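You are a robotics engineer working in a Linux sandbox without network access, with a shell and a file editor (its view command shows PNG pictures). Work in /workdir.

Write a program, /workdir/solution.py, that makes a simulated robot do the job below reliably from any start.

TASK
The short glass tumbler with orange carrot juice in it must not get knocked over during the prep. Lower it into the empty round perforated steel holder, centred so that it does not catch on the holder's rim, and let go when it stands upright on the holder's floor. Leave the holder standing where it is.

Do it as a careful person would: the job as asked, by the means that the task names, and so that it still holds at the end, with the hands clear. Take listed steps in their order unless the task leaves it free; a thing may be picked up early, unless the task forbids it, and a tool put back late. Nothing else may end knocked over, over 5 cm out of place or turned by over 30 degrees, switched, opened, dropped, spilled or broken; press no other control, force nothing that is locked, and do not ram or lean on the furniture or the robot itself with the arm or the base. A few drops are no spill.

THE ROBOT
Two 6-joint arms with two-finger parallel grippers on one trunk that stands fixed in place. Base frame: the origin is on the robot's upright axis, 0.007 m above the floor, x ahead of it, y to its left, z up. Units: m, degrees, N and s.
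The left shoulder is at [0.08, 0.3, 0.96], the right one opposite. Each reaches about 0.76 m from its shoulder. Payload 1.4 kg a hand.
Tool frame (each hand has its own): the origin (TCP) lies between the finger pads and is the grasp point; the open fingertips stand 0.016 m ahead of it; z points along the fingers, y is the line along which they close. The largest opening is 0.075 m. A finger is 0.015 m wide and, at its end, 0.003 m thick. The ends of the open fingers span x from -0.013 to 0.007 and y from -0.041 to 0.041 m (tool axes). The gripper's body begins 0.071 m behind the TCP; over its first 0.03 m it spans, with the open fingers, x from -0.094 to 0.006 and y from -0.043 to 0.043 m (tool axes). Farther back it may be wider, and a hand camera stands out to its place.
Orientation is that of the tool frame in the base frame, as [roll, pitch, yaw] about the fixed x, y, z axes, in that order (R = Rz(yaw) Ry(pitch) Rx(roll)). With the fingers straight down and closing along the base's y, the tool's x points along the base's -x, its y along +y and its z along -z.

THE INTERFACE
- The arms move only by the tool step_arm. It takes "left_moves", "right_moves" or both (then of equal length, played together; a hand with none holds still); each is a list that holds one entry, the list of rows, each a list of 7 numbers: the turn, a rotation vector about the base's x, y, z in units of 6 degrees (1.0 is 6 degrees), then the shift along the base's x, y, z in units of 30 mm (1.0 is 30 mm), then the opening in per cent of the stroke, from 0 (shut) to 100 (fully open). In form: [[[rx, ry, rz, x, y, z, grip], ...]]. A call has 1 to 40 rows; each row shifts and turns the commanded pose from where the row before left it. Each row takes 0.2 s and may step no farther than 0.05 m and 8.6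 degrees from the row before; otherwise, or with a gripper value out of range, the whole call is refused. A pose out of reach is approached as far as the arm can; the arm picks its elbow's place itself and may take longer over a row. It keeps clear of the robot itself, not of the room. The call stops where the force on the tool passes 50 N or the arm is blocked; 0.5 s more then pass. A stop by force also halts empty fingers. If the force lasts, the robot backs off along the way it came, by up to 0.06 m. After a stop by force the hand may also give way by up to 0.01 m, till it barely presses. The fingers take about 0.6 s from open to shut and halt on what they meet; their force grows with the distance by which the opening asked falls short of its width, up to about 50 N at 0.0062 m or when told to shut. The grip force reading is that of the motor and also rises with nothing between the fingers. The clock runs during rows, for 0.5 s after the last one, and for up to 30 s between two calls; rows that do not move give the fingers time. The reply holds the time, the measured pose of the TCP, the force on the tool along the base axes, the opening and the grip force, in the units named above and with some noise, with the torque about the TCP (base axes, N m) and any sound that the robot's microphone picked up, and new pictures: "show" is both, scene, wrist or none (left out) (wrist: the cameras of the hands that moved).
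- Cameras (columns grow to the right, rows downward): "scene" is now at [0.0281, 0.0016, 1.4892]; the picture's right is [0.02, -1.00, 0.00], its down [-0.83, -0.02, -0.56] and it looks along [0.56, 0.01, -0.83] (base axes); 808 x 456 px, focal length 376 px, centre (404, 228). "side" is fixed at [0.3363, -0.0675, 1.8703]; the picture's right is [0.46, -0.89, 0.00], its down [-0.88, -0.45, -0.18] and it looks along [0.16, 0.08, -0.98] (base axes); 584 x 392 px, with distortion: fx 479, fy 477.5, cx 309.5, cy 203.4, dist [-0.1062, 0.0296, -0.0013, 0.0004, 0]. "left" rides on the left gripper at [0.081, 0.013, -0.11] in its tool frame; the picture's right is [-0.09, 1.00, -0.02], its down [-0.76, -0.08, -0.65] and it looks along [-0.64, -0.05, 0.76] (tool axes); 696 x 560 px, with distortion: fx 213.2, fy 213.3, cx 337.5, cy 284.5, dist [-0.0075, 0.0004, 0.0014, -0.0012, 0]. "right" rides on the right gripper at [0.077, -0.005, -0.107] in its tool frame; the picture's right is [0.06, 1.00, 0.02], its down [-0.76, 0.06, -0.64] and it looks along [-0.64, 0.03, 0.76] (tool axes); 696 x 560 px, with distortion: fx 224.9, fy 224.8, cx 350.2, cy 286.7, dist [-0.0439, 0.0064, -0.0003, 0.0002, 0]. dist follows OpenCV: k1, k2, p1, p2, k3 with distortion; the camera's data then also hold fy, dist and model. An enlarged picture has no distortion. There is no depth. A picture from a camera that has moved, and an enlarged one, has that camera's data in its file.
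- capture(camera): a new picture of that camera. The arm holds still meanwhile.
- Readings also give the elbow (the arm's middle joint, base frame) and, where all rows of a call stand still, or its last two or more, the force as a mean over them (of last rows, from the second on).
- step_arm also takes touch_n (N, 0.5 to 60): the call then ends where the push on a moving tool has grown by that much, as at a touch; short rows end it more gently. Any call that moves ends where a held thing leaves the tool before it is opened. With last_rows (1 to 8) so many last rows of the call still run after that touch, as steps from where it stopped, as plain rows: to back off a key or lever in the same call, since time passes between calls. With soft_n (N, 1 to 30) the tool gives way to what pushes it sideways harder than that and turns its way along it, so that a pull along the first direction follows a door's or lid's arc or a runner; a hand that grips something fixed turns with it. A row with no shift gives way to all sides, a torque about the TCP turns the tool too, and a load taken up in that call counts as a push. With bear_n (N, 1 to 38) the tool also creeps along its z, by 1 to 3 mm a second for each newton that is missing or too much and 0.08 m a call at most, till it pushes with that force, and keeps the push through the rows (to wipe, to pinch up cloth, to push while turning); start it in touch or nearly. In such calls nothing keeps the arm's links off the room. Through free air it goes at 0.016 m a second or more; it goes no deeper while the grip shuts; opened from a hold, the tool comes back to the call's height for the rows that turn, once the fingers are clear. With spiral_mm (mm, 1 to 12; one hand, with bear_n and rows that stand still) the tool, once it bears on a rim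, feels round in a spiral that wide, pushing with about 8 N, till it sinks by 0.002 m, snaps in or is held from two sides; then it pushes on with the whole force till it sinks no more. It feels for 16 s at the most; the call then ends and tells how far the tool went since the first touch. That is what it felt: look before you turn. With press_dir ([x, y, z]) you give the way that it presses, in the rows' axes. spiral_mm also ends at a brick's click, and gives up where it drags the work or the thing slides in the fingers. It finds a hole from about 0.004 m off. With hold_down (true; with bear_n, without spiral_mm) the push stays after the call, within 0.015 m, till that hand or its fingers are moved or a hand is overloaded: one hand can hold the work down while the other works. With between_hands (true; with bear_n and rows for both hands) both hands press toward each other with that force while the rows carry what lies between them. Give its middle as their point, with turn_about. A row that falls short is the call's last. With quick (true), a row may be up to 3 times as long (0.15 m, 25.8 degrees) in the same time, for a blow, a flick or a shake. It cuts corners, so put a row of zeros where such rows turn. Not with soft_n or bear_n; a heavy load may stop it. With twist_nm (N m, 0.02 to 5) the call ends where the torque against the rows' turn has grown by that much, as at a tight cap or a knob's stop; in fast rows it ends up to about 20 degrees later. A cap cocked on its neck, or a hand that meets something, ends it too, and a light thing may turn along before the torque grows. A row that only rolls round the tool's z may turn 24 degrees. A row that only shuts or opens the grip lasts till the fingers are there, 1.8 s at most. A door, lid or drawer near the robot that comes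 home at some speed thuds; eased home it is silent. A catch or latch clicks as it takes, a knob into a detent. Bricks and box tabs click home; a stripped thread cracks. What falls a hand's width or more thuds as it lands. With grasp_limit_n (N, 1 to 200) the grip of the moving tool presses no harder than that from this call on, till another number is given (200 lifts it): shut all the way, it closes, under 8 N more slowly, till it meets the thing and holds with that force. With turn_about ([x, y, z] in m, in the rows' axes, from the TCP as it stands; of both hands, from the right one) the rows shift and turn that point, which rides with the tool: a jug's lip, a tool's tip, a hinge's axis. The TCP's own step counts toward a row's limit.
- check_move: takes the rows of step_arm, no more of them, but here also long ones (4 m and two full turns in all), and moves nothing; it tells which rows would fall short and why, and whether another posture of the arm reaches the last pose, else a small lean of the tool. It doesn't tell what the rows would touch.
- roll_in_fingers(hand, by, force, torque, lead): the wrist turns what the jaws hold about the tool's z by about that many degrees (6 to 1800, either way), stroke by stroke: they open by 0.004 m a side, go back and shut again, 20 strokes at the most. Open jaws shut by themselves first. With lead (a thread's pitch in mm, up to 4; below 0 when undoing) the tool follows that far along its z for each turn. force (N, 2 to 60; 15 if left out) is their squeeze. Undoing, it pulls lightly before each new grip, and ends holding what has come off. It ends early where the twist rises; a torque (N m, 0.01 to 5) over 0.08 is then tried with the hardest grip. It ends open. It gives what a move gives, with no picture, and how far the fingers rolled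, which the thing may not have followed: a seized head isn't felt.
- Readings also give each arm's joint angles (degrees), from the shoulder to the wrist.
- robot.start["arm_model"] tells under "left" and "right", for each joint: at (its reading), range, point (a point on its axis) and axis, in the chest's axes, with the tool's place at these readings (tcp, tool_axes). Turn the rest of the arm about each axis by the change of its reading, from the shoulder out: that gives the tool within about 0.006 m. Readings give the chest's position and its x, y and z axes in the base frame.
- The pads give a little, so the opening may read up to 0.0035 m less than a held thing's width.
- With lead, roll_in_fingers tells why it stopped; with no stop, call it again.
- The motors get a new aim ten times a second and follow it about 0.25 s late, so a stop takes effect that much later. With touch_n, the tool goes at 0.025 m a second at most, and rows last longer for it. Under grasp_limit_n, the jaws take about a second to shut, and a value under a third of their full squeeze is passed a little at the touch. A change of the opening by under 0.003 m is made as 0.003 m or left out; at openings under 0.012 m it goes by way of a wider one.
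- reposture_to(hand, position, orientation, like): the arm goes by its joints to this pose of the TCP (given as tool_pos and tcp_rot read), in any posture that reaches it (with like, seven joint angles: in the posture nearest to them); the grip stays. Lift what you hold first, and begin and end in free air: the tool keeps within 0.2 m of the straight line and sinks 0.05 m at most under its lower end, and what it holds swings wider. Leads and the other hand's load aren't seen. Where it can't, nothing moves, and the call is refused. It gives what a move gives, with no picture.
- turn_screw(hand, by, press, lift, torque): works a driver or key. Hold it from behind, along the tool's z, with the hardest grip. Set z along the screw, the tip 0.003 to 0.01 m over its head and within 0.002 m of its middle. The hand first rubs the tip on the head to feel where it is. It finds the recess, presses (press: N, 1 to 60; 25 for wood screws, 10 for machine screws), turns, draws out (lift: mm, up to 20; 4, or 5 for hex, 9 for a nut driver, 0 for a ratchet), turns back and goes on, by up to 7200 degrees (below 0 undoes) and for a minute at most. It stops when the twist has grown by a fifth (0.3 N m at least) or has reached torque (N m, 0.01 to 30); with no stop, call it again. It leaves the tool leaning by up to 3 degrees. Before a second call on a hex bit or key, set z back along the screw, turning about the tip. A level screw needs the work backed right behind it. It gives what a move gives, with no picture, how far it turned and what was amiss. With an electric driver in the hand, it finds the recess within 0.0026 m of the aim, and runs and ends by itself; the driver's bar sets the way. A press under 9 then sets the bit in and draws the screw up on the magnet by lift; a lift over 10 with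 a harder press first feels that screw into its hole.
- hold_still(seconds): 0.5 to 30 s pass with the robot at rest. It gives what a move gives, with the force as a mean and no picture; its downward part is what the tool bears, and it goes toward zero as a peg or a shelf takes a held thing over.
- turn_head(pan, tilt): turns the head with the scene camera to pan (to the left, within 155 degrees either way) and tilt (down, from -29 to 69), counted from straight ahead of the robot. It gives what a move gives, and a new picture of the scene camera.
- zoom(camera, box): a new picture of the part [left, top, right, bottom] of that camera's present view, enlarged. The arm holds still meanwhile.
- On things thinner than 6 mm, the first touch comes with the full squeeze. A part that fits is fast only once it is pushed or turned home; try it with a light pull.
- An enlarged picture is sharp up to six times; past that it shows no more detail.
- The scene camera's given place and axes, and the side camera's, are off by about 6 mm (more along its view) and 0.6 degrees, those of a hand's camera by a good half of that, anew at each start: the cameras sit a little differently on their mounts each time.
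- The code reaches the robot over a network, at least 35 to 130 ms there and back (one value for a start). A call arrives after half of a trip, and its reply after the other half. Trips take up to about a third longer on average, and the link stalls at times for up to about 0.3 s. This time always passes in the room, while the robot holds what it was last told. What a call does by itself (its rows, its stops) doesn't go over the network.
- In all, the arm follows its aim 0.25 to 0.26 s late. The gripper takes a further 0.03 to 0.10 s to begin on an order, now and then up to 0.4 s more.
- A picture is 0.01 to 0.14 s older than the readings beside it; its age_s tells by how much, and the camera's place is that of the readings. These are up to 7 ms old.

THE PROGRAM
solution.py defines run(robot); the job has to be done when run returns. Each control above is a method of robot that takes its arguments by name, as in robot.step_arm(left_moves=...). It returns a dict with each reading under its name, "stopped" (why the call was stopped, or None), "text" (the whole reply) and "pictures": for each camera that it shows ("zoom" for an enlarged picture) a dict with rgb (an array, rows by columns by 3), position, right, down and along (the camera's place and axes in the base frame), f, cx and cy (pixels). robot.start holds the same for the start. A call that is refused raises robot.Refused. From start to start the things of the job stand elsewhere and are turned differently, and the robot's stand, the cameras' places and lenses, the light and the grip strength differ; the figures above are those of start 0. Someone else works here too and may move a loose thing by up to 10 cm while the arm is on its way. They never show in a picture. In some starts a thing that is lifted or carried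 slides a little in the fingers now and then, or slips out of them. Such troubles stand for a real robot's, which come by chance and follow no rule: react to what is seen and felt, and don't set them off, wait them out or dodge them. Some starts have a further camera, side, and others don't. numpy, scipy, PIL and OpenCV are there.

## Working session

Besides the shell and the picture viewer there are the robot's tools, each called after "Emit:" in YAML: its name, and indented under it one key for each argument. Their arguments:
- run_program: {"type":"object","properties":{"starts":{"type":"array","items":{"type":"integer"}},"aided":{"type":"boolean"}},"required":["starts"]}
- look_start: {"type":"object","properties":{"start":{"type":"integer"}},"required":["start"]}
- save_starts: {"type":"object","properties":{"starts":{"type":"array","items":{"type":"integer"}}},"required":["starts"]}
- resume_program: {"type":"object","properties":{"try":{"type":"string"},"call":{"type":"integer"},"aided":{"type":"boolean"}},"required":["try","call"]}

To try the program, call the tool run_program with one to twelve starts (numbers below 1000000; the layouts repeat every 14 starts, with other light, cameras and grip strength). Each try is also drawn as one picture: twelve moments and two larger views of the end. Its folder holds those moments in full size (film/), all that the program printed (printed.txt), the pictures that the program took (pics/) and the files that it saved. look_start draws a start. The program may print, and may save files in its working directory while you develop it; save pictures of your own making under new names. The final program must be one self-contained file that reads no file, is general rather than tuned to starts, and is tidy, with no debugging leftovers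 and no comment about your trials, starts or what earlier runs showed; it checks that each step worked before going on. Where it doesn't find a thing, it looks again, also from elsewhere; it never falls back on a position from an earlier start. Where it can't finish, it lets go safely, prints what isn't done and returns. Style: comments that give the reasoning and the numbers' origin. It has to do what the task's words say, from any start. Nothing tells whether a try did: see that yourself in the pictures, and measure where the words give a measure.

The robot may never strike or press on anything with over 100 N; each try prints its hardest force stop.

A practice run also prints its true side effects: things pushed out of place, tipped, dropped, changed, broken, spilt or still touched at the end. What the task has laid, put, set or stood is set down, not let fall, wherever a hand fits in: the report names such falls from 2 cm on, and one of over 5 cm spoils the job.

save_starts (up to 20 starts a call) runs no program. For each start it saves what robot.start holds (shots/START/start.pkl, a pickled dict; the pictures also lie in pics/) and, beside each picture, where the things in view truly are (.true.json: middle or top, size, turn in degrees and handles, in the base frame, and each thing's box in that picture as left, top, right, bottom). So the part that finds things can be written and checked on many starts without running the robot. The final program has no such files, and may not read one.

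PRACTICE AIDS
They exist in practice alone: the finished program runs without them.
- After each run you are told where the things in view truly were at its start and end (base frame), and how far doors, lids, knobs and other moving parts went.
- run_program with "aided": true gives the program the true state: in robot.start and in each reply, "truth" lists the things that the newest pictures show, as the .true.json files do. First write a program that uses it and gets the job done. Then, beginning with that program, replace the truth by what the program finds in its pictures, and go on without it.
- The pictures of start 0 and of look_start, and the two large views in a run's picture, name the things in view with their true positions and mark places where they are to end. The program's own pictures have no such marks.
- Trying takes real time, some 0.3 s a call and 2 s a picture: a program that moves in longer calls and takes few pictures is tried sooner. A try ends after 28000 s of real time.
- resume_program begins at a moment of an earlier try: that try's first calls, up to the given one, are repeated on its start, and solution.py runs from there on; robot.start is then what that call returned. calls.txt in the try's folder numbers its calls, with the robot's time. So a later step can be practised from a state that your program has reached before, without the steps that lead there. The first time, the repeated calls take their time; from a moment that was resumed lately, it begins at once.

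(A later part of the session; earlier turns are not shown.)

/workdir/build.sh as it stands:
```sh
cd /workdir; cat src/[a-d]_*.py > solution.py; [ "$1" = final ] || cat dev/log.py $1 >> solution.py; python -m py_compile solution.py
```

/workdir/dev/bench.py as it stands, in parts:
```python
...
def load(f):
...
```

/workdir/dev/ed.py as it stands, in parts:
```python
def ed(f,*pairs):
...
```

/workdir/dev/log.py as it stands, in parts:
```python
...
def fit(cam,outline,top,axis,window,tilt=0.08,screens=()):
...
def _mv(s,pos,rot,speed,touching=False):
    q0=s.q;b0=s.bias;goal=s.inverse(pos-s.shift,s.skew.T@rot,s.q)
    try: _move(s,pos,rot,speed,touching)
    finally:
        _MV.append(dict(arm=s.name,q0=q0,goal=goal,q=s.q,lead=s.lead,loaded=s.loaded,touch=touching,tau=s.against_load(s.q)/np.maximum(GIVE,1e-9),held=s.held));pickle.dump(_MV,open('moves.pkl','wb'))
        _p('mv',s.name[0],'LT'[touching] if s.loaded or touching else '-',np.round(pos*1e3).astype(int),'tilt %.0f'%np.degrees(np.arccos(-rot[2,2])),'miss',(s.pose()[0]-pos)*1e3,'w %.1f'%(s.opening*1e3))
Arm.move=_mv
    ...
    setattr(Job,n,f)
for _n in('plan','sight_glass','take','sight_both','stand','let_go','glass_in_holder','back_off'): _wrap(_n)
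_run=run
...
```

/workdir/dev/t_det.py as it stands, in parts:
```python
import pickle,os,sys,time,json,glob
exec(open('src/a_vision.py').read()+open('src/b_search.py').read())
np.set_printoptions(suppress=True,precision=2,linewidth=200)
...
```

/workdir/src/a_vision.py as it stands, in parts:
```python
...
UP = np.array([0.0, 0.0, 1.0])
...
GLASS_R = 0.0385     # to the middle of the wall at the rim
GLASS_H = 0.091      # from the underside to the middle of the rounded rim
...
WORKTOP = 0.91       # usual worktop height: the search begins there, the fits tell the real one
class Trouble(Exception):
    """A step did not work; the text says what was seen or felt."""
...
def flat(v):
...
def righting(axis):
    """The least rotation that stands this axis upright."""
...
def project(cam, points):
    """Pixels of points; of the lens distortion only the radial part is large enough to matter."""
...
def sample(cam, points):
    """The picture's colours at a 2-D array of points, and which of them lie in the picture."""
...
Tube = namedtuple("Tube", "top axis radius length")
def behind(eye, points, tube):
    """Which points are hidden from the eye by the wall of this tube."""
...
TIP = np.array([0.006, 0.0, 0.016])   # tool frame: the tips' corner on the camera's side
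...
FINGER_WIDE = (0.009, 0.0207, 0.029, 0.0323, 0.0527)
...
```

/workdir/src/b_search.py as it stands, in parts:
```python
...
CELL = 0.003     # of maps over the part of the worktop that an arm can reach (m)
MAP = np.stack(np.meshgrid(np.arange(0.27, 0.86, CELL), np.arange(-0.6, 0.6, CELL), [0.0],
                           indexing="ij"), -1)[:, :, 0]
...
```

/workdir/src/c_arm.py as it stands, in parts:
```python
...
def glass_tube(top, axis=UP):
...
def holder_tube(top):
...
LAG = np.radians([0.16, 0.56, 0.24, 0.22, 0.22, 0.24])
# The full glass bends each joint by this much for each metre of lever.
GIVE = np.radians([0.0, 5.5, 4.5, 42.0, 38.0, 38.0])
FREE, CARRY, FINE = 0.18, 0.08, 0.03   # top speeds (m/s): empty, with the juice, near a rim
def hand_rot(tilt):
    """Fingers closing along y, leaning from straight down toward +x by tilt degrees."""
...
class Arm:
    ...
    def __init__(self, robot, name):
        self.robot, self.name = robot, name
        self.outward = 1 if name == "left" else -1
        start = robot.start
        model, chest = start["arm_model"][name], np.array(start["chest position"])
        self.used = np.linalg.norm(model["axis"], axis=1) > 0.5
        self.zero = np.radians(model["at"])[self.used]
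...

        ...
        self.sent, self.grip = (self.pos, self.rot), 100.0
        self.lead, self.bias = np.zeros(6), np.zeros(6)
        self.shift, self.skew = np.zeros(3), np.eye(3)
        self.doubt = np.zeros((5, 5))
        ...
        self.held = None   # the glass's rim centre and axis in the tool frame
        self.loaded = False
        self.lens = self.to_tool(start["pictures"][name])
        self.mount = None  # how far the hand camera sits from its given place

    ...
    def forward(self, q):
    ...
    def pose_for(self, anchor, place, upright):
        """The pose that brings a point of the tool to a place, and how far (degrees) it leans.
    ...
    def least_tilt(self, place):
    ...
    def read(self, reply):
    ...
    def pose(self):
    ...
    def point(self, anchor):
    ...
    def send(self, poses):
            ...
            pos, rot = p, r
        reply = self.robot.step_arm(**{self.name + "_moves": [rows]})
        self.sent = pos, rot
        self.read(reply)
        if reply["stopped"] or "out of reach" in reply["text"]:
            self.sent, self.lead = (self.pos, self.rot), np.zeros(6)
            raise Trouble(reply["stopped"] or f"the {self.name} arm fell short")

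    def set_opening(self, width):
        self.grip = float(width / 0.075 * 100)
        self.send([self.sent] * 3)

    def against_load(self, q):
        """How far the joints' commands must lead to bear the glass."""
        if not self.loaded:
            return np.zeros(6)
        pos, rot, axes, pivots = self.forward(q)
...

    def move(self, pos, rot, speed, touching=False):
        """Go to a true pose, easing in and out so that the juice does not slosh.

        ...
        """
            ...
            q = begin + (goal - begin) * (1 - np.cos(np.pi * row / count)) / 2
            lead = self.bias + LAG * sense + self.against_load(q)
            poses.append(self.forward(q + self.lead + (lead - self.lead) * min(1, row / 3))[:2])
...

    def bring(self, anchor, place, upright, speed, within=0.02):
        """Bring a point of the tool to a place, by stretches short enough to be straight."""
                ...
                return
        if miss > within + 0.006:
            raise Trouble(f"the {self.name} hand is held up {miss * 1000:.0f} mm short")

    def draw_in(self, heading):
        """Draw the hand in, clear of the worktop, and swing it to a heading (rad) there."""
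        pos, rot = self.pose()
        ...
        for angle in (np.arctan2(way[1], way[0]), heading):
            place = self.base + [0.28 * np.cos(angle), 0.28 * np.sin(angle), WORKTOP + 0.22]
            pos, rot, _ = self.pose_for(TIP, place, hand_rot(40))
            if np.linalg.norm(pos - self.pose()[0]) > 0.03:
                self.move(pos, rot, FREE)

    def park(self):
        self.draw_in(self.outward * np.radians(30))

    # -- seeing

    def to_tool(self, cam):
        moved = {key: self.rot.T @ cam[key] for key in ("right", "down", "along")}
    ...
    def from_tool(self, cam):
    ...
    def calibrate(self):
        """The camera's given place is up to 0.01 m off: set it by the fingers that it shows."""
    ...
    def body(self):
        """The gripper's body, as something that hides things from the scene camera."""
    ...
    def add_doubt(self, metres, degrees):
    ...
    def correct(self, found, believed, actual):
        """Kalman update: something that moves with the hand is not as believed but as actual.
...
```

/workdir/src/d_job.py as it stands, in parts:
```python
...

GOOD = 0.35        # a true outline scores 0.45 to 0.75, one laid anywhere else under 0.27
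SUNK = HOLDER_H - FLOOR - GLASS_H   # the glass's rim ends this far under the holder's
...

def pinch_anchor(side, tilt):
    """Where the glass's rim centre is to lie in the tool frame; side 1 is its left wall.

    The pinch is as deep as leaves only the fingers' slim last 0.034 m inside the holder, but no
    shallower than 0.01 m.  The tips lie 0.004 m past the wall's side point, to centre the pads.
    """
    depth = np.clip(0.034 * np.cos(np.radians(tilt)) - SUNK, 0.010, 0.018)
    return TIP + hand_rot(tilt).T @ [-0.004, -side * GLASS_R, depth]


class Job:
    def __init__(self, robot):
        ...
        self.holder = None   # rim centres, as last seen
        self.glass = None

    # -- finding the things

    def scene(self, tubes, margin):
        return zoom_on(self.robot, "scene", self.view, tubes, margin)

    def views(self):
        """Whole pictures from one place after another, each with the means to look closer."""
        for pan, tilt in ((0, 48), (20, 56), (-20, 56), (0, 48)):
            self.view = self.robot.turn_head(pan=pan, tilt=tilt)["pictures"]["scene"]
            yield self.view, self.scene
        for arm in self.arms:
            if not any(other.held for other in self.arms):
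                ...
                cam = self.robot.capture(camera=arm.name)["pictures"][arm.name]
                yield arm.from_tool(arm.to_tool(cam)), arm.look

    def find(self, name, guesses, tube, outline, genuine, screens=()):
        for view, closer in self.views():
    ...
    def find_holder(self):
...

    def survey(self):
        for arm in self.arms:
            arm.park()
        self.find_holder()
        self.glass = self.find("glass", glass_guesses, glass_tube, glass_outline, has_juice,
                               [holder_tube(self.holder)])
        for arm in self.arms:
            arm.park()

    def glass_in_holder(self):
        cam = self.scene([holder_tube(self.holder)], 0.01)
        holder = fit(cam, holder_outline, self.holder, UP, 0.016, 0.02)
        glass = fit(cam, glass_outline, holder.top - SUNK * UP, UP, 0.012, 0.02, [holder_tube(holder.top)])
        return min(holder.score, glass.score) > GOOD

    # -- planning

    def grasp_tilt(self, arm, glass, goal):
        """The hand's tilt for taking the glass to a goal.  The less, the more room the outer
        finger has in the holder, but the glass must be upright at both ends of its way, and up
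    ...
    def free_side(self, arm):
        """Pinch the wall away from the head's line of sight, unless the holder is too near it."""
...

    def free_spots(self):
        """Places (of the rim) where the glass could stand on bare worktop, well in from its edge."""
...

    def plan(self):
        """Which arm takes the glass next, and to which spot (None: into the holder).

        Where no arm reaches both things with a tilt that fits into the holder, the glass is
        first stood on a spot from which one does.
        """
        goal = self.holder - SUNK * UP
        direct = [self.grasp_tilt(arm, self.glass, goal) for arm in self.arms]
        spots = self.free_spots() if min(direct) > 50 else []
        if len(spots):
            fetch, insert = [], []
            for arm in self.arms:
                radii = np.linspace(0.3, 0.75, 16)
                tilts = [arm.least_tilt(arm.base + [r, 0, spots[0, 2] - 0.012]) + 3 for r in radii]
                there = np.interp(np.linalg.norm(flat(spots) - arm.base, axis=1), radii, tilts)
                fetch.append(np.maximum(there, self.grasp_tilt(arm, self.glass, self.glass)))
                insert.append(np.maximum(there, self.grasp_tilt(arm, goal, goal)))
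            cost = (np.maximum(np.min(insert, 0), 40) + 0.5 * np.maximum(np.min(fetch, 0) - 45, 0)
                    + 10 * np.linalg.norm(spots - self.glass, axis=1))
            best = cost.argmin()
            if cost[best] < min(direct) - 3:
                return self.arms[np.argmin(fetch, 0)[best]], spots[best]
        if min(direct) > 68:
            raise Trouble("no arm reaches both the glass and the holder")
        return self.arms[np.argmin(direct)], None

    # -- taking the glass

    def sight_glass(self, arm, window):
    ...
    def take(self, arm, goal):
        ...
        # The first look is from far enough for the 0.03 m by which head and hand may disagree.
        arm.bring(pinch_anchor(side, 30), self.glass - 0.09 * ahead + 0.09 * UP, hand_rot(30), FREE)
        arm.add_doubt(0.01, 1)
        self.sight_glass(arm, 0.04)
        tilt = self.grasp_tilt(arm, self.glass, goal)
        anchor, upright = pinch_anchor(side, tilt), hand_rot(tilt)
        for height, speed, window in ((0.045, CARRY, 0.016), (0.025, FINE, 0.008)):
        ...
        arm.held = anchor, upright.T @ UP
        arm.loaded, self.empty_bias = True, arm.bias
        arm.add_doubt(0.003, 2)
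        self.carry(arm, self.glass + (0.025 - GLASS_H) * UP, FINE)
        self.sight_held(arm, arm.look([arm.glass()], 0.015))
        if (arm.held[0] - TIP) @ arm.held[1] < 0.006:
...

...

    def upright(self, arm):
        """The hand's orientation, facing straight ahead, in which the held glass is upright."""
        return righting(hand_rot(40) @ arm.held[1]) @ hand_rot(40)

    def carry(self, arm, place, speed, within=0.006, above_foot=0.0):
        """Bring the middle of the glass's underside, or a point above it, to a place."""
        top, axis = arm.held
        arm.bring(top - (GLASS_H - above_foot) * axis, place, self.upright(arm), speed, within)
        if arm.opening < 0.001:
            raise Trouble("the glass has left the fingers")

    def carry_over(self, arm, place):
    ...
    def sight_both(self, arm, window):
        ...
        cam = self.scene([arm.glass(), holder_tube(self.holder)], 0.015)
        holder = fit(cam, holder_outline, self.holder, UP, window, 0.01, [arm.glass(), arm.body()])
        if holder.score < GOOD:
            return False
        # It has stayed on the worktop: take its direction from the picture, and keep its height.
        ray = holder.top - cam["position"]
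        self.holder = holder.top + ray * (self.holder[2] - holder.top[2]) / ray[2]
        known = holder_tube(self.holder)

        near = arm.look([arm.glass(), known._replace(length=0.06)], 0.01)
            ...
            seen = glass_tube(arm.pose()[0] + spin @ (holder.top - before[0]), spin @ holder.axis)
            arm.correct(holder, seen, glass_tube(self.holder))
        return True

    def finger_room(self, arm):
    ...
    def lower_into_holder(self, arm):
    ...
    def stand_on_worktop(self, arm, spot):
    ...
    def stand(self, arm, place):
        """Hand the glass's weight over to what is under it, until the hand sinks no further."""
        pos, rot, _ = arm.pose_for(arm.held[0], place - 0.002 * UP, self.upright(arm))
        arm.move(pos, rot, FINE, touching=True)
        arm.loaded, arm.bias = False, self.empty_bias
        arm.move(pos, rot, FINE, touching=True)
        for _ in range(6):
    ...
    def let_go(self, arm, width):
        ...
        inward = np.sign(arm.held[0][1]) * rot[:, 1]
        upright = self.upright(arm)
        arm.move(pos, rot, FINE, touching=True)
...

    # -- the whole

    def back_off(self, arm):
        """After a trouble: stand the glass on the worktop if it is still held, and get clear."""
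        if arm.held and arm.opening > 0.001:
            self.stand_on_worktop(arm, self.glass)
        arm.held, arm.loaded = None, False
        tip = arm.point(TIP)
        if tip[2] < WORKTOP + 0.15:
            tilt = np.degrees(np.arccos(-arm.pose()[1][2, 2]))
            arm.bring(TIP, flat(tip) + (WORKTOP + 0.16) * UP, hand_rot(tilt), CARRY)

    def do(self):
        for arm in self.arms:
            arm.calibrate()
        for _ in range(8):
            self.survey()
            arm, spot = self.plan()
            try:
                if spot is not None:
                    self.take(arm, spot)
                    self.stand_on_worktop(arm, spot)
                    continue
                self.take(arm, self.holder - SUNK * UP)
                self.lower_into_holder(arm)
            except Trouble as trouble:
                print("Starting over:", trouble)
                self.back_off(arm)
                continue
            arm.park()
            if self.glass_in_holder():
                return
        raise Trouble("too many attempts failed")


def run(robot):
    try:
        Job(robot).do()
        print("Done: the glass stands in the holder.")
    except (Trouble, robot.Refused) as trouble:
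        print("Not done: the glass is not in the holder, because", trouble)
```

```bash
cd /workdir && cat runs/011_*3*/log.txt | cut -c1-230
```

```text
  f001_calibrate_lambd W sc 0.66 seen 1.00 d [0.6 1.3 2.8] da [0. 0.]
  f002_calibrate_lambd W sc 0.58 seen 1.00 d [-0.5 -2.7  1.4] da [0. 0.]
mv l - [ 334  301 1146] tilt 40 miss [-1.2 -0.3  0.3] w 75.0
mv l - [ 297  437 1146] tilt 40 miss [ 0.2  2.5 -2.2] w 75.0
mv r - [ 263 -484 1146] tilt 40 miss [-2.9  0.6 -1.7] w 75.0
mv r - [ 297 -437 1146] tilt 40 miss [ 2.1  0.6 -1.5] w 75.0
  f003_find_holder S sc 0.82 seen 1.00 d [-18.5  -6.   15.9] da [-0.3  0.1]
  f004_find_glass S sc 0.80 seen 1.00 d [-11.   -0.1  16.4] da [0.2 0.3]
## plan left None glass [ 445.    -6.1 1017.4] holder [ 509.5  150.  1030.9]   | T g-h [ -65. -157.   -7.] tilt 0 g [0.448, -0.003, 0.965] h [0.513, 0.154]
mv l - [ 275  129 1146] tilt 40 miss [-4.3 -0.1  3.4] w 29.4
mv l - [ 396   82 1106] tilt 30 miss [ 1.1  1.1 -4.8] w 29.4
  f005_sight_glass_glass W sc 0.76 seen 1.00 d [ 3.4 10.4 -8.9] da [1.8 0.2]
## sight_glass shift [ -6.2 -10.6   7.5] skew [ 0.2 -1.7]   | T g-h [ -65. -157.   -7.] tilt 0 g [0.448, -0.003, 0.965] h [0.513, 0.154]
mv l - [ 466   26 1063] tilt 38 miss [-0.8  0.1 -1.3] w 29.4
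  f006_sight_glass_glass W sc 0.75 seen 1.00 d [-0.4 -2.9 -0.7] da [0.2 0.2]
## sight_glass shift [-6.  -7.9  8.4] skew [ 0.3 -1.9]   | T g-h [ -65. -157.   -7.] tilt 0 g [0.448, -0.003, 0.965] h [0.513, 0.154]
mv l - [ 466   26 1043] tilt 38 miss [ 1.  -2.9  0.6] w 29.4
  f007_sight_glass_glass W sc 0.73 seen 1.00 d [-1.1 -1.8  0.7] da [0.2 0.1]
## sight_glass shift [-4.9 -6.1  7.8] skew [ 0.4 -2.1]   | T g-h [ -65. -157.   -7.] tilt 0 g [0.448, -0.003, 0.965] h [0.513, 0.154]
mv l - [ 466   26 1018] tilt 38 miss [1.4 0.5 1.1] w 29.4
  f008_sight_glass_glass W sc 0.69 seen 1.00 d [ 0.3 -0.4 -0.9] da [ 0.3 -0.2]
## sight_glass shift [-5.1 -5.7  8.6] skew [ 0.2 -2.3]   | T g-h [ -65. -157.   -7.] tilt 0 g [0.448, -0.003, 0.965] h [0.513, 0.154]
mv l L [ 466   26 1043] tilt 38 miss [-2.7 -0.2 -1.7] w 5.0
  f009_sight_held_glass W sc 0.62 seen 1.00 d [ 2.3 -0.  -2.2] da [-1.7 -2.2]
## take shift [-5.1 -5.7  8.6] skew [ 0.2 -2.3] depth 15.5 lat -37.2 est g-h [ -63.7 -154.9   15.1] tilt 2.3   | T g-h [ -64. -155.   13.] tilt 3 g [0.449, -0.001, 0.985] h [0.513, 0.154]
mv l L [ 465   29 1094] tilt 38 miss [ 0.9  1.1 -1. ] w 5.0
mv l L [ 458   34 1147] tilt 43 miss [-1.4  1.8  5.9] w 5.0
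mv l L [ 458   34 1147] tilt 43 miss [ 2.4 -1.9 -6.1] w 4.6
mv l L [ 458   34 1147] tilt 43 miss [-0.9  1.9  1. ] w 4.6
mv l L [ 475   87 1148] tilt 42 miss [-0.6 -0.8 -2.4] w 4.5
mv l L [ 493  138 1148] tilt 42 miss [-0.6  1.7  2.4] w 4.5
mv l L [ 509  189 1147] tilt 42 miss [ 0.9 -0.5  0.3] w 4.5
  f010_sight_both_holder S sc 0.72 seen 0.79 d [-0.6  0.2  0.5] da [-0.3  0.3]
  f011_sight_held_glass W sc 0.67 seen 1.00 d [ 1.7 -0.6 -7.7] da [ 1.1 -1.2]
  f012_sight_both_glass S sc 0.73 seen 1.00 d [-3.4 -1.9 -0.1] da [ 0.8 -1.4]
  f013_sight_both_holder W sc 0.81 seen 0.73 d [ 3.3 -1.9  2.4] da [-1.3  1.5]
## sight_both shift [-6.1 -7.2  7.5] skew [ 1.8 -1.1] depth 8.2 lat -37.1 est g-h [ -3.7   0.4 113.2] tilt 2.5 True  | T g-h [ -3.   1. 114.] tilt 2 g [0.51, 0.155, 1.086] h [0.513, 0.154]
mv l L [ 514  188 1136] tilt 39 miss [ 0.2 -1.1 -1.4] w 4.5
  f014_sight_both_holder S sc 0.73 seen 0.79 d [-0.7 -0.2  0.6] da [-0.2  0.3]
  f015_sight_held_glass W sc 0.67 seen 1.00 d [ 0.2 -0.2  0.7] da [ 0.1 -0.3]
  f016_sight_both_glass S sc 0.73 seen 1.00 d [-3.3 -0.4  2.5] da [-0.7  0.5]
  f017_sight_both_holder W sc 0.83 seen 0.75 d [-0.1 -0.6  0.5] da [-0.  -0.1]
## sight_both shift [-6.3 -6.8  7.3] skew [ 1.8 -1.3] depth 9.1 lat -37.3 est g-h [  0.3  -0.5 102.9] tilt 0.4 True  | T g-h [  1.   0. 104.] tilt 0 g [0.514, 0.154, 1.076] h [0.513, 0.154]
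mv l L [ 514  188 1104] tilt 39 miss [-0.4  0.3 -2.5] w 4.6
  f018_sight_both_holder S sc 0.84 seen 0.79 d [-0.1 -0.1  0.3] da [-0.5  0.2]
  f019_sight_held_glass W sc 0.67 seen 0.93 d [-0.2 -0.2 -0.1] da [-0.3 -0.4]
  f020_sight_both_glass S sc 0.76 seen 0.91 d [-1.2  0.2  1.2] da [-0.1  0.5]
  f021_sight_both_holder W sc 0.90 seen 0.74 d [-0.1 -0.8  0.1] da [-0.4 -0.1]
## sight_both shift [-5.8 -6.2  6.9] skew [ 1.7 -1.2] depth 9.3 lat -37.5 est g-h [-0.4  0.8 70.2] tilt 0.2 True  | T g-h [ 0.  1. 71.] tilt 1 g [0.513, 0.155, 1.043] h [0.513, 0.154]
mv l L [ 514  187 1079] tilt 39 miss [-1.  -1.1  0.7] w 4.6
  f022_sight_both_holder S sc 0.88 seen 0.79 d [-0.5 -0.5  0.7] da [-0.3 -0.1]
  f023_sight_held_glass W sc 0.59 seen 0.71 d [-0.2  0.1 -0.6] da [0.2 0.1]
  f024_sight_both_glass S sc 0.80 seen 0.73 d [-0.9  1.3  2. ] da [-0.3 -0. ]
  f025_sight_both_holder W sc 0.94 seen 0.74 d [-0.3 -2.2 -0.4] da [-0.4 -0.2]
## sight_both shift [-5.2 -4.3  7.3] skew [ 1.7 -1.1] depth 8.6 lat -37.4 est g-h [-0.9 -0.9 48.6] tilt 0.5 True  | T g-h [ 0. -1. 49.] tilt 1 g [0.513, 0.153, 1.021] h [0.513, 0.154]
mv l L [ 515  185 1057] tilt 40 miss [0.5 0.6 0.2] w 4.6
  f026_sight_both_holder S sc 0.89 seen 0.82 d [-0.2  0.   0.1] da [-0.4 -0.1]
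  f027_sight_held_glass W sc 0.59 seen 0.51 d [ 0.1 -0.1 -0.9] da [ 1.9 -1.1]
  f028_sight_both_glass S sc 0.85 seen 0.56 d [-1.4 -0.3  1.5] da [-0.7 -0.1]
  f029_sight_both_holder W sc 0.96 seen 0.74 d [ 0.5 -0.8  0. ] da [-0.  0.]
## sight_both shift [-5.3 -4.   7.2] skew [ 1.7 -1.2] depth 8.6 lat -37.4 est g-h [ 0.7 -2.3 26.3] tilt 0.3 True  | T g-h [ 2. -3. 27.] tilt 1 g [0.515, 0.151, 0.999] h [0.513, 0.154]
mv l L [ 515  185 1041] tilt 40 miss [-0.2 -0.6  0.1] w 4.6
  f030_sight_both_holder S sc 0.94 seen 0.88 d [ 0.1  0.2 -0.1] da [-0.5  0. ]
  f031_sight_held_glass W sc 0.60 seen 0.45 d [ 0.6 -0.3 -0.8] da [ 1.8 -0.8]
  f032_sight_both_glass S sc 0.99 seen 0.48 d [-0.2  0.2  1.1] da [-0.5 -0.2]
  f033_sight_both_holder W sc 0.70 seen 1.00 d [ 0.5 -0.9 -0.2] da [-0.3  0. ]
## sight_both shift [-5.1 -3.5  7.3] skew [ 1.7 -1.1] depth 8.6 lat -37.4 est g-h [-0.  -3.2 10. ] tilt 0.1 True  | T g-h [ 1. -3. 11.] tilt 1 g [0.514, 0.151, 0.983] h [0.513, 0.154]
mv l L [ 515  185 1031] tilt 40 miss [-0.2  1.2 -1.3] w 4.6
  f034_sight_both_holder S sc 0.90 seen 0.84 d [-0.1 -0.3  0.1] da [-0.6 -0.1]
  f035_sight_held_glass W sc 0.59 seen 0.28 d [ 6.1 -6.1 -2.2] da [-2.   0.6]
  f036_sight_both_glass S sc 0.98 seen 0.48 d [-0.4 -1.7  0.1] da [-0.8 -0. ]
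  f037_sight_both_holder W sc 0.67 seen 1.00 d [ 1.7  1.2 -0.5] da [ 0.1 -0.1]
## sight_both shift [-6.2 -5.1  7.6] skew [ 1.6 -1.2] depth 8.6 lat -37.4 est g-h [-0.7 -3.3 -0.9] tilt 0.1 True  | T g-h [ 1. -3.  0.] tilt 1 g [0.514, 0.151, 0.972] h [0.513, 0.154]
mv l T [ 515  185 1025] tilt 40 miss [ 0.8 -0.6  2.6] w 4.6
mv l T [ 515  185 1025] tilt 40 miss [0.3 0.6 0.8] w 4.6
mv l T [ 515  185 1022] tilt 40 miss [-0.1  0.1  4.2] w 4.6
## stand shift [-6.2 -5.1  7.6] skew [ 1.6 -1.2] depth 8.6 lat -37.4 est g-h [ 0.4 -3.  -5.1] tilt 0.4   | T g-h [ 2. -4. -2.] tilt 1 g [0.515, 0.15, 0.97] h [0.513, 0.154]
mv l T [ 515  185 1026] tilt 40 miss [-0.2 -0.5  0. ] w 4.5
mv l T [ 514  183 1026] tilt 40 miss [ 0.2 -1.1  0.8] w 12.5
mv l - [ 514  182 1052] tilt 40 miss [ 0.5  0.5 -1.2] w 12.5
mv l - [ 514  182 1097] tilt 40 miss [-0.2 -0.7 -0.1] w 12.5
## let_go shift [-6.2 -5.1  7.6] skew [ 1.6 -1.2]   | T g-h [ 3. -5. -3.] tilt 0 g [0.516, 0.149, 0.969] h [0.513, 0.154]
mv l - [ 325  231 1146] tilt 40 miss [-0.5 -0.5  4.2] w 12.5
mv l - [ 297  437 1146] tilt 40 miss [ 0.4  0.4 -3.7] w 12.5
  f038_glass_in_holder_holder S sc 0.98 seen 1.00 d [ 0.1  0.2 -0.1] da [-0.5 -0. ]
  f039_glass_in_holder_glass S sc 1.12 seen 0.47 d [ 1.2 -5.2  1.6] da [-0.2 -0.4]
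## glass_in_holder  True  | T g-h [ 3. -5. -3.] tilt 0 g [0.516, 0.149, 0.969] h [0.513, 0.154]
```

```bash
cd /workdir && cat dev/ed.py && cp -r src dev/src_v1 && python - <<'E'
exec(open('dev/ed.py').read())
ed('src/c_arm.py',
"# The full glass bends each joint by this much for each metre of lever.",
"# A load of 1, which is a heavy glass, bends each joint by this much for each metre of lever.",
"""        self.lead, self.bias = np.zeros(6), np.zeros(6)
""","""        self.lead = self.bias = self.empty_bias = np.zeros(6)
""",
"        self.loaded = False\n","        self.load = 0.0    # the weight that the commands allow for\n",
"""        reply = self.robot.step_arm(**{self.name + "_moves": [rows]})
""","""        try:
            reply = self.robot.step_arm(**{self.name + "_moves": [rows]})
        except self.robot.Refused as refusal:
            raise Trouble(f"a move was refused: {refusal}") from refusal
""",
"""            raise Trouble(reply["stopped"] or f"the {self.name} arm fell short")
""","""            raise Trouble(reply["stopped"] or f"the {self.name} arm fell short")
        if self.held and self.opening < 0.001:
            raise Trouble("the glass has left the fingers")
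""",
'''    def against_load(self, q):
        """How far the joints' commands must lead to bear the glass."""
        if not self.loaded:
''','''    def sag(self, q):
        """How far the joints give way to a load of 1 in the glass's middle."""
        if not self.held:
''',
"LAG * sense + self.against_load(q)","LAG * sense + self.load * self.sag(q)",
"""        if miss > within + 0.006:
""","""        if miss > within + 0.008:
""",
'''    def draw_in(self, heading):
''','''    def lift(self, height, load):
        """Lift the standing glass by a height, and weigh it by how far the hand stays under that."""
        pos, rot, _ = self.pose_for(self.held[0], self.glass().top + height * UP, self.upright())
        self.load, self.empty_bias = load, self.bias
        for _ in range(8):
            self.move(pos, rot, FINE, touching=True)
            short = pos[2] - self.pose()[0][2]
            self.load += 0.9 * short / (self.forward(self.q + self.sag(self.q))[0][2] - self.pos[2])
            if abs(short) < 0.3 * height:
                return self.load
        raise Trouble("the glass does not come off the worktop")

    def unload(self):
        if self.load:
            self.load, self.bias = 0.0, self.empty_bias

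    def upright(self):
        """The hand's orientation, facing straight ahead, in which a held glass is upright."""
        return righting(hand_rot(40) @ self.held[1] if self.held else UP) @ hand_rot(40)

    def draw_in(self, heading):
''',
"""            place = self.base + [0.28 * np.cos(angle), 0.28 * np.sin(angle), WORKTOP + 0.22]
            pos, rot, _ = self.pose_for(TIP, place, hand_rot(40))
            if np.linalg.norm(pos - self.pose()[0]) > 0.03:
                self.move(pos, rot, FREE)
""","""            place = self.base + [0.28 * np.cos(angle), 0.28 * np.sin(angle), WORKTOP + 0.235]
            pos, rot, _ = self.pose_for(TIP, place, self.upright())
            if np.linalg.norm(pos - self.pose()[0]) > 0.03:
                self.move(pos, rot, CARRY if self.held else FREE)
""")
s=open('src/d_job.py').read()
i=s.index('    # -- the whole')
s=s[:i]+'''    # -- the whole

    def back_off(self, arm):
        """After a trouble: stand the glass on the worktop if it is still held, and get clear."""
        for _ in range(3):
            if arm.held and 0.001 < arm.opening < 0.009:
                spots = np.vstack([self.glass, self.spots])
                blocked = np.linalg.norm(flat(spots - self.holder), axis=1) < 0.105
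                try:
                    self.stand_on_worktop(arm, spots[np.argmin(np.linalg.norm(spots - self.glass, axis=1) + blocked)])
                except Trouble as trouble:
                    print("Setting the glass down failed:", trouble)
        arm.unload()
        if arm.held and arm.opening > 0.001:   # no longer borne, it sinks onto what is under it
            arm.move(*arm.pose(), FINE, touching=True)
            arm.set_opening(0.013)
        arm.held = None
        tip = arm.point(TIP)
        if tip[2] < self.holder[2] + 0.04:
            tilt = np.degrees(np.arccos(-arm.pose()[1][2, 2]))
            arm.bring(TIP, flat(tip) + (self.holder[2] + 0.05) * UP, hand_rot(tilt), FINE)

    def do(self):
        """Look, take the one next step and look again, until the glass is seen in the holder."""
        for arm in self.arms:
            arm.calibrate()
        for _ in range(10):
            if self.survey():
                return
            arm, spot = self.plan()
            try:
                if spot is None:
                    self.take(arm, self.holder - SUNK * UP)
                    self.lower_into_holder(arm)
                else:
                    self.take(arm, spot)
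                    self.stand_on_worktop(arm, spot)
            except Trouble as trouble:
                print("Starting over:", trouble)
                self.back_off(arm)
        if not self.survey():
            raise Trouble("too many attempts failed")


def run(robot):
    try:
        Job(robot).do()
        print("Done: the glass stands in the holder.")
    except (Trouble, robot.Refused) as trouble:
        print("Not done: the glass is not in the holder, because", trouble)
'''
open('src/d_job.py','w').write(s)
ed('src/d_job.py',
"GOOD = 0.35        # a true outline scores 0.45 to 0.75, one laid anywhere else under 0.27",
"GOOD = 0.35        # a true outline scores 0.45 or more, one laid on clutter about 0.25",
'''    shallower than 0.01 m.  The tips lie 0.004 m past the wall's side point, to centre the pads.
    """
    depth = np.clip(0.034 * np.cos(np.radians(tilt)) - SUNK, 0.010, 0.018)
    return TIP + hand_rot(tilt).T @ [-0.004, -side * GLASS_R, depth]
''','''    shallower than 0.01 m.  The part of the pads that is under the rim is centred on the wall's
    side point, or their shutting would drag the glass there.
    """
    cos, tan = np.cos(np.radians(tilt)), np.tan(np.radians(tilt))
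    depth = np.clip(0.034 * cos - SUNK * into_holder, 0.010, 0.018)
    past = (depth * tan - FINGER_WIDE[0] * cos) / 2
    return TIP + hand_rot(tilt).T @ [-past, -side * GLASS_R, depth]
''',
"def pinch_anchor(side, tilt):","def pinch_anchor(side, tilt, into_holder):",
"""        self.glass = None

""","""        self.glass = None
        self.spots = None    # other places where the glass could stand
        self.weight = 0.5    # as a load of the arms; guessed low, so that the first lift is gentle

""",
"""        for pan, tilt in ((0, 48), (20, 56), (-20, 56), (0, 48)):
            self.view = self.robot.turn_head(pan=pan, tilt=tilt)["pictures"]["scene"]
            yield self.view, self.scene
""","""        for pan, tilt in ((0, 48), (10, 56), (-10, 56), (0, 48)):
            self.view = self.robot.turn_head(pan=pan, tilt=tilt)["pictures"]["scene"]
            yield self.view, self.scene
            self.park()
""",
'''    def views(self):
''','''    def park(self):
        for arm in self.arms:
            arm.park()

    def views(self):
''',
"""                yield arm.from_tool(arm.to_tool(cam)), arm.look
""","""                yield arm.from_tool(arm.to_tool(cam)), arm.look
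                arm.park()
""",
'''    def survey(self):
        for arm in self.arms:
            arm.park()
        self.find_holder()
        self.glass = self.find("glass", glass_guesses, glass_tube, glass_outline, has_juice,
                               [holder_tube(self.holder)])
        for arm in self.arms:
            arm.park()

    def glass_in_holder(self):
        cam = self.scene([holder_tube(self.holder)], 0.01)
        holder = fit(cam, holder_outline, self.holder, UP, 0.016, 0.02)
        glass = fit(cam, glass_outline, holder.top - SUNK * UP, UP, 0.012, 0.02, [holder_tube(holder.top)])
        return min(holder.score, glass.score) > GOOD
''','''    def survey(self):
        """Find everything afresh, with the hands clear.  True if the glass stands in the holder."""
        self.park()
        self.find_holder()
        known = holder_tube(self.holder)
        inside = fit(self.scene([known], 0.01), glass_outline, self.holder - SUNK * UP, UP, 0.014,
                     0.02, [known])
        if inside.score < 0.55:   # the holder's holes and rim alone score up to 0.4
            self.glass = self.find("glass", glass_guesses, glass_tube, glass_outline, has_juice, [known])
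            self.spots = free_spots(self.view, self.glass, self.holder)
        self.park()
        return inside.score >= 0.55

    def follow(self, cam, outline, top, window, screens):
        """Where the head now sees a standing thing, or None.  Its height cannot have changed."""
        found = fit(cam, outline, top, UP, window, 0.01, screens)
        ray = found.top - cam["position"]
        return found.top + ray * (top[2] - found.top[2]) / ray[2] if found.score > GOOD else None
''',
"self.upright(arm), speed, within)\n        if arm.opening < 0.001:\n            raise Trouble(\"the glass has left the fingers\")\n","arm.upright(), speed, within)\n",
'''    def upright(self, arm):
        """The hand's orientation, facing straight ahead, in which the held glass is upright."""
        return righting(hand_rot(40) @ arm.held[1]) @ hand_rot(40)

''','',
"0.002 * UP, self.upright(arm))","0.002 * UP, arm.upright())",
"upright = self.upright(arm)","upright = arm.upright()",
"        arm.loaded, arm.bias = False, self.empty_bias\n","        arm.unload()\n",
"""        arm.loaded, self.empty_bias = True, arm.bias
        arm.add_doubt(0.003, 2)
        self.carry(arm, self.glass + (0.025 - GLASS_H) * UP, FINE)
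""","""        arm.add_doubt(0.003, 2)
        self.weight = arm.lift(0.025, self.weight)
""",
"""        arm.bring(pinch_anchor(side, 30), self.glass - 0.09 * ahead + 0.09 * UP, hand_rot(30), FREE)
        arm.add_doubt(0.01, 1)
""","""        arm.bring(pinch_anchor(side, 30, False), self.glass + 0.09 * (UP - ahead), hand_rot(30), FREE)
        now = self.follow(self.scene([glass_tube(self.glass)], 0.045), glass_outline, self.glass,
                          0.04, [holder_tube(self.holder), arm.body()])
        self.glass = self.glass if now is None else now
        arm.add_doubt(0.01, 1)
""",
"pinch_anchor(side, tilt), hand_rot(tilt)","pinch_anchor(side, tilt, np.allclose(goal[:2], self.holder[:2])), hand_rot(tilt)",
"""        holder = fit(cam, holder_outline, self.holder, UP, window, 0.01, [arm.glass(), arm.body()])
        if holder.score < GOOD:
            return False
        # It has stayed on the worktop: take its direction from the picture, and keep its height.
        ray = holder.top - cam["position"]
        self.holder = holder.top + ray * (self.holder[2] - holder.top[2]) / ray[2]
        known = holder_tube(self.holder)
""","""        now = self.follow(cam, holder_outline, self.holder, window, [arm.glass(), arm.body()])
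        if now is None:
            return False
        self.holder, known = now, holder_tube(now)
""",
"""            arm.correct(holder, seen, glass_tube(self.holder))
        return True
""","""            arm.correct(holder, seen, glass_tube(self.holder))
        return max(glass.score, holder.score) > GOOD
""")
s=open('src/d_job.py').read()
i=s.index('    def free_spots(self):');j=s.index('    # -- taking the glass')
s=s[:i]+'''    def plan(self):
        """Which arm takes the glass next, and to which spot (None: into the holder).

        Where no arm reaches both things with a tilt that fits well into the holder, the glass is
        first stood on a spot from which one does.  Costs are in degrees of awkward tilt: over 42
        in the holder and over 50 on the worktop; a further grasp counts as 7.
        """
        goal = self.holder - SUNK * UP
        direct = [self.grasp_tilt(arm, self.glass, goal) for arm in self.arms]
        spots = self.spots[np.linalg.norm(flat(self.spots - goal), axis=1) > 0.13]
        if len(spots):
            fetch, insert = [], []
            for arm in self.arms:
                radii = np.linspace(0.3, 0.75, 16)
                tilts = [arm.least_tilt(arm.base + [r, 0, spots[0, 2] - 0.012]) + 3 for r in radii]
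                there = np.interp(np.linalg.norm(flat(spots) - arm.base, axis=1), radii, tilts)
                fetch.append(np.maximum(there, self.grasp_tilt(arm, self.glass, self.glass)))
                insert.append(np.maximum(there, self.grasp_tilt(arm, goal, goal)))
            cost = (7 + np.maximum(np.min(insert, 0) - 42, 0) + np.maximum(np.min(fetch, 0) - 50, 0)
                    + 10 * np.linalg.norm(spots - self.glass, axis=1))
            best = (cost + 0.3 * np.min(insert, 0)).argmin()
            if cost[best] < min(direct) - 42:
                return self.arms[np.argmin(fetch, 0)[best]], spots[best]
        if min(direct) > 68:
            raise Trouble("no arm reaches both the glass and the holder")
        return self.arms[np.argmin(direct)], None

'''+s[j:]
open('src/d_job.py','w').write(s)
open('src/b_search.py','a').write('''

def free_spots(cam, glass, holder):
    """Places (of its rim) where the glass could stand with bare worktop all round."""
    ground = MAP + (glass[2] - GLASS_H) * UP
    colours, inside = sample(cam, ground)
    log = np.log(cv2.GaussianBlur(colours, None, 0.006 / CELL) + 12)
    log -= np.median(log[np.linalg.norm(flat(MAP - (holder + glass) / 2), axis=-1) < 0.14], 0)
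    bare = inside & (abs(log.mean(-1)) < 0.5) & (np.ptp(log, axis=-1) < 0.2)   # shadows pass
    itself = Tube(glass + 0.01 * UP, UP, GLASS_R + 0.015, 0.2)
    bare |= behind(cam["position"], ground.reshape(-1, 3), itself).reshape(bare.shape)
    bare |= np.linalg.norm(flat(MAP - glass), axis=-1) < itself.radius
    # The worktop's front face looks like 0.02 m more of it.
    bare &= np.roll(bare, int(0.02 / CELL), axis=0)
    free = ndi.distance_transform_edt(bare) * CELL > GLASS_R + 0.02
    return MAP[::4, ::4][free[::4, ::4]] + glass[2] * UP
''')
ed('dev/log.py',"loaded=s.loaded,touch=touching,tau=s.against_load(s.q)/","loaded=bool(s.load),touch=touching,tau=s.sag(s.q)/",
"'LT'[touching] if s.loaded or touching else '-'","'LT'[touching]+'%.2f'%s.load if s.load or touching else '-'",
"'w %.1f'%(s.opening*1e3))","'w %.1f'%(s.opening*1e3),'t %.0f'%_T['r']['t'])",
"'glass_in_holder'","'survey'")
E
sh build.sh; cat dev/t_det.py | head -30
```

```text
def ed(f,*pairs):
    s=open(f).read()
    for a,b in zip(pairs[::2],pairs[1::2]):
        assert s.count(a)==1,(s.count(a),a)
        s=s.replace(a,b)
    open(f,'w').write(s)
import pickle,os,sys,time,json,glob
exec(open('src/a_vision.py').read()+open('src/b_search.py').read())
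np.set_printoptions(suppress=True,precision=2,linewidth=200)
D=[]
for s in sorted(map(int,os.listdir('shots'))):
    r=pickle.load(open(f'shots/{s}/start.pkl','rb'));th={}
    for f in glob.glob(f'shots/{s}/pics/*.true.json'):
        for t in json.load(open(f))['things']: th[t['name']]=t
    D.append((s,r['pictures']['scene'],th))
pk=peaks
def peaks(score,h,n=5):
    global SC
    o=pk(score,h,n);SC=np.sort(score[(score==ndi.maximum_filter(score,21))])[::-1][:3];return o
for s,c,th in D:
    out=[]
    for fn,nm in((glass_guesses,'tumbler'),(holder_guesses,'steel cutlery holder')):
        g=fn(c);d=[np.linalg.norm((p-th[nm]['centre'])[:2]) for p in g];out+=[np.argmin(d),'%3.0f'%(min(d)*1e3),SC]
    print(s,*out)
```

```bash
cd /workdir && cat > dev/t_plan.py <<'E'
import pickle,os,sys,time,json,glob
exec(''.join(open(f).read() for f in sorted(glob.glob('src/[a-d]_*.py'))))
np.set_printoptions(suppress=True,precision=3,linewidth=200)
ims=[]
for s in map(int,sys.argv[1:]):
    class R: start=pickle.load(open(f'shots/{s}/start.pkl','rb'))
    th={}
    for f in glob.glob(f'shots/{s}/pics/*.true.json'):
        for t in json.load(open(f))['things']: th[t['name']]=t
    j=Job(R);cam=R.start['pictures']['scene']
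    j.glass=np.array(th['tumbler']['centre'])+0.045*UP;j.holder=np.array(th['steel cutlery holder']['centre'])+0.052*UP
    j.spots=free_spots(cam,j.glass,j.holder)
    im=cam['rgb'][:,:,::-1].copy()
    for u,v in project(cam,j.spots-GLASS_H*UP): cv2.circle(im,(int(u),int(v)),1,(255,0,255),-1)
    out=[]
    for k in range(4):
        arm,spot=j.plan();goal=j.holder-SUNK*UP if spot is None else spot
        out.append('%s side %d tilt %.0f %s'%(arm.name,j.free_side(arm),j.grasp_tilt(arm,j.glass,goal),spot))
        if spot is None: break
        j.glass=spot;u,v=project(cam,spot-GLASS_H*UP);cv2.circle(im,(int(u),int(v)),5,(0,255,0),-1)
    print(s,' | '.join(out));cv2.putText(im,str(s),(170,60),0,1,(0,0,255),2);ims.append(im[20:300,160:650])
while len(ims)%3: ims.append(ims[0]*0)
cv2.imwrite('my/plan.png',np.vstack([np.hstack(ims[i:i+3]) for i in range(0,len(ims),3)]))
E
python dev/t_plan.py 0 1 2 3 4 5 6 7 8 9 10 11 12 13 2806
```

```text
0 right side -1 tilt 34 [ 0.462 -0.096  0.994] | left side 1 tilt 38 None
1 right side -1 tilt 38 None
2 right side -1 tilt 48 None
3 left side 1 tilt 38 None
4 left side 1 tilt 40 None
5 left side 1 tilt 37 None
6 right side -1 tilt 47 [ 0.546 -0.048  1.01 ] | left side -1 tilt 46 None
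7 right side -1 tilt 45 None
8 left side 1 tilt 38 None
9 right side -1 tilt 48 [ 0.606 -0.024  1.   ] | left side -1 tilt 52 None
10 right side -1 tilt 42 [0.558 0.    0.995] | left side 1 tilt 42 None
11 left side 1 tilt 40 None
12 left side -1 tilt 44 None
13 left side 1 tilt 38 None
2806 right side -1 tilt 47 [ 0.546 -0.048  1.01 ] | left side -1 tilt 46 None
```

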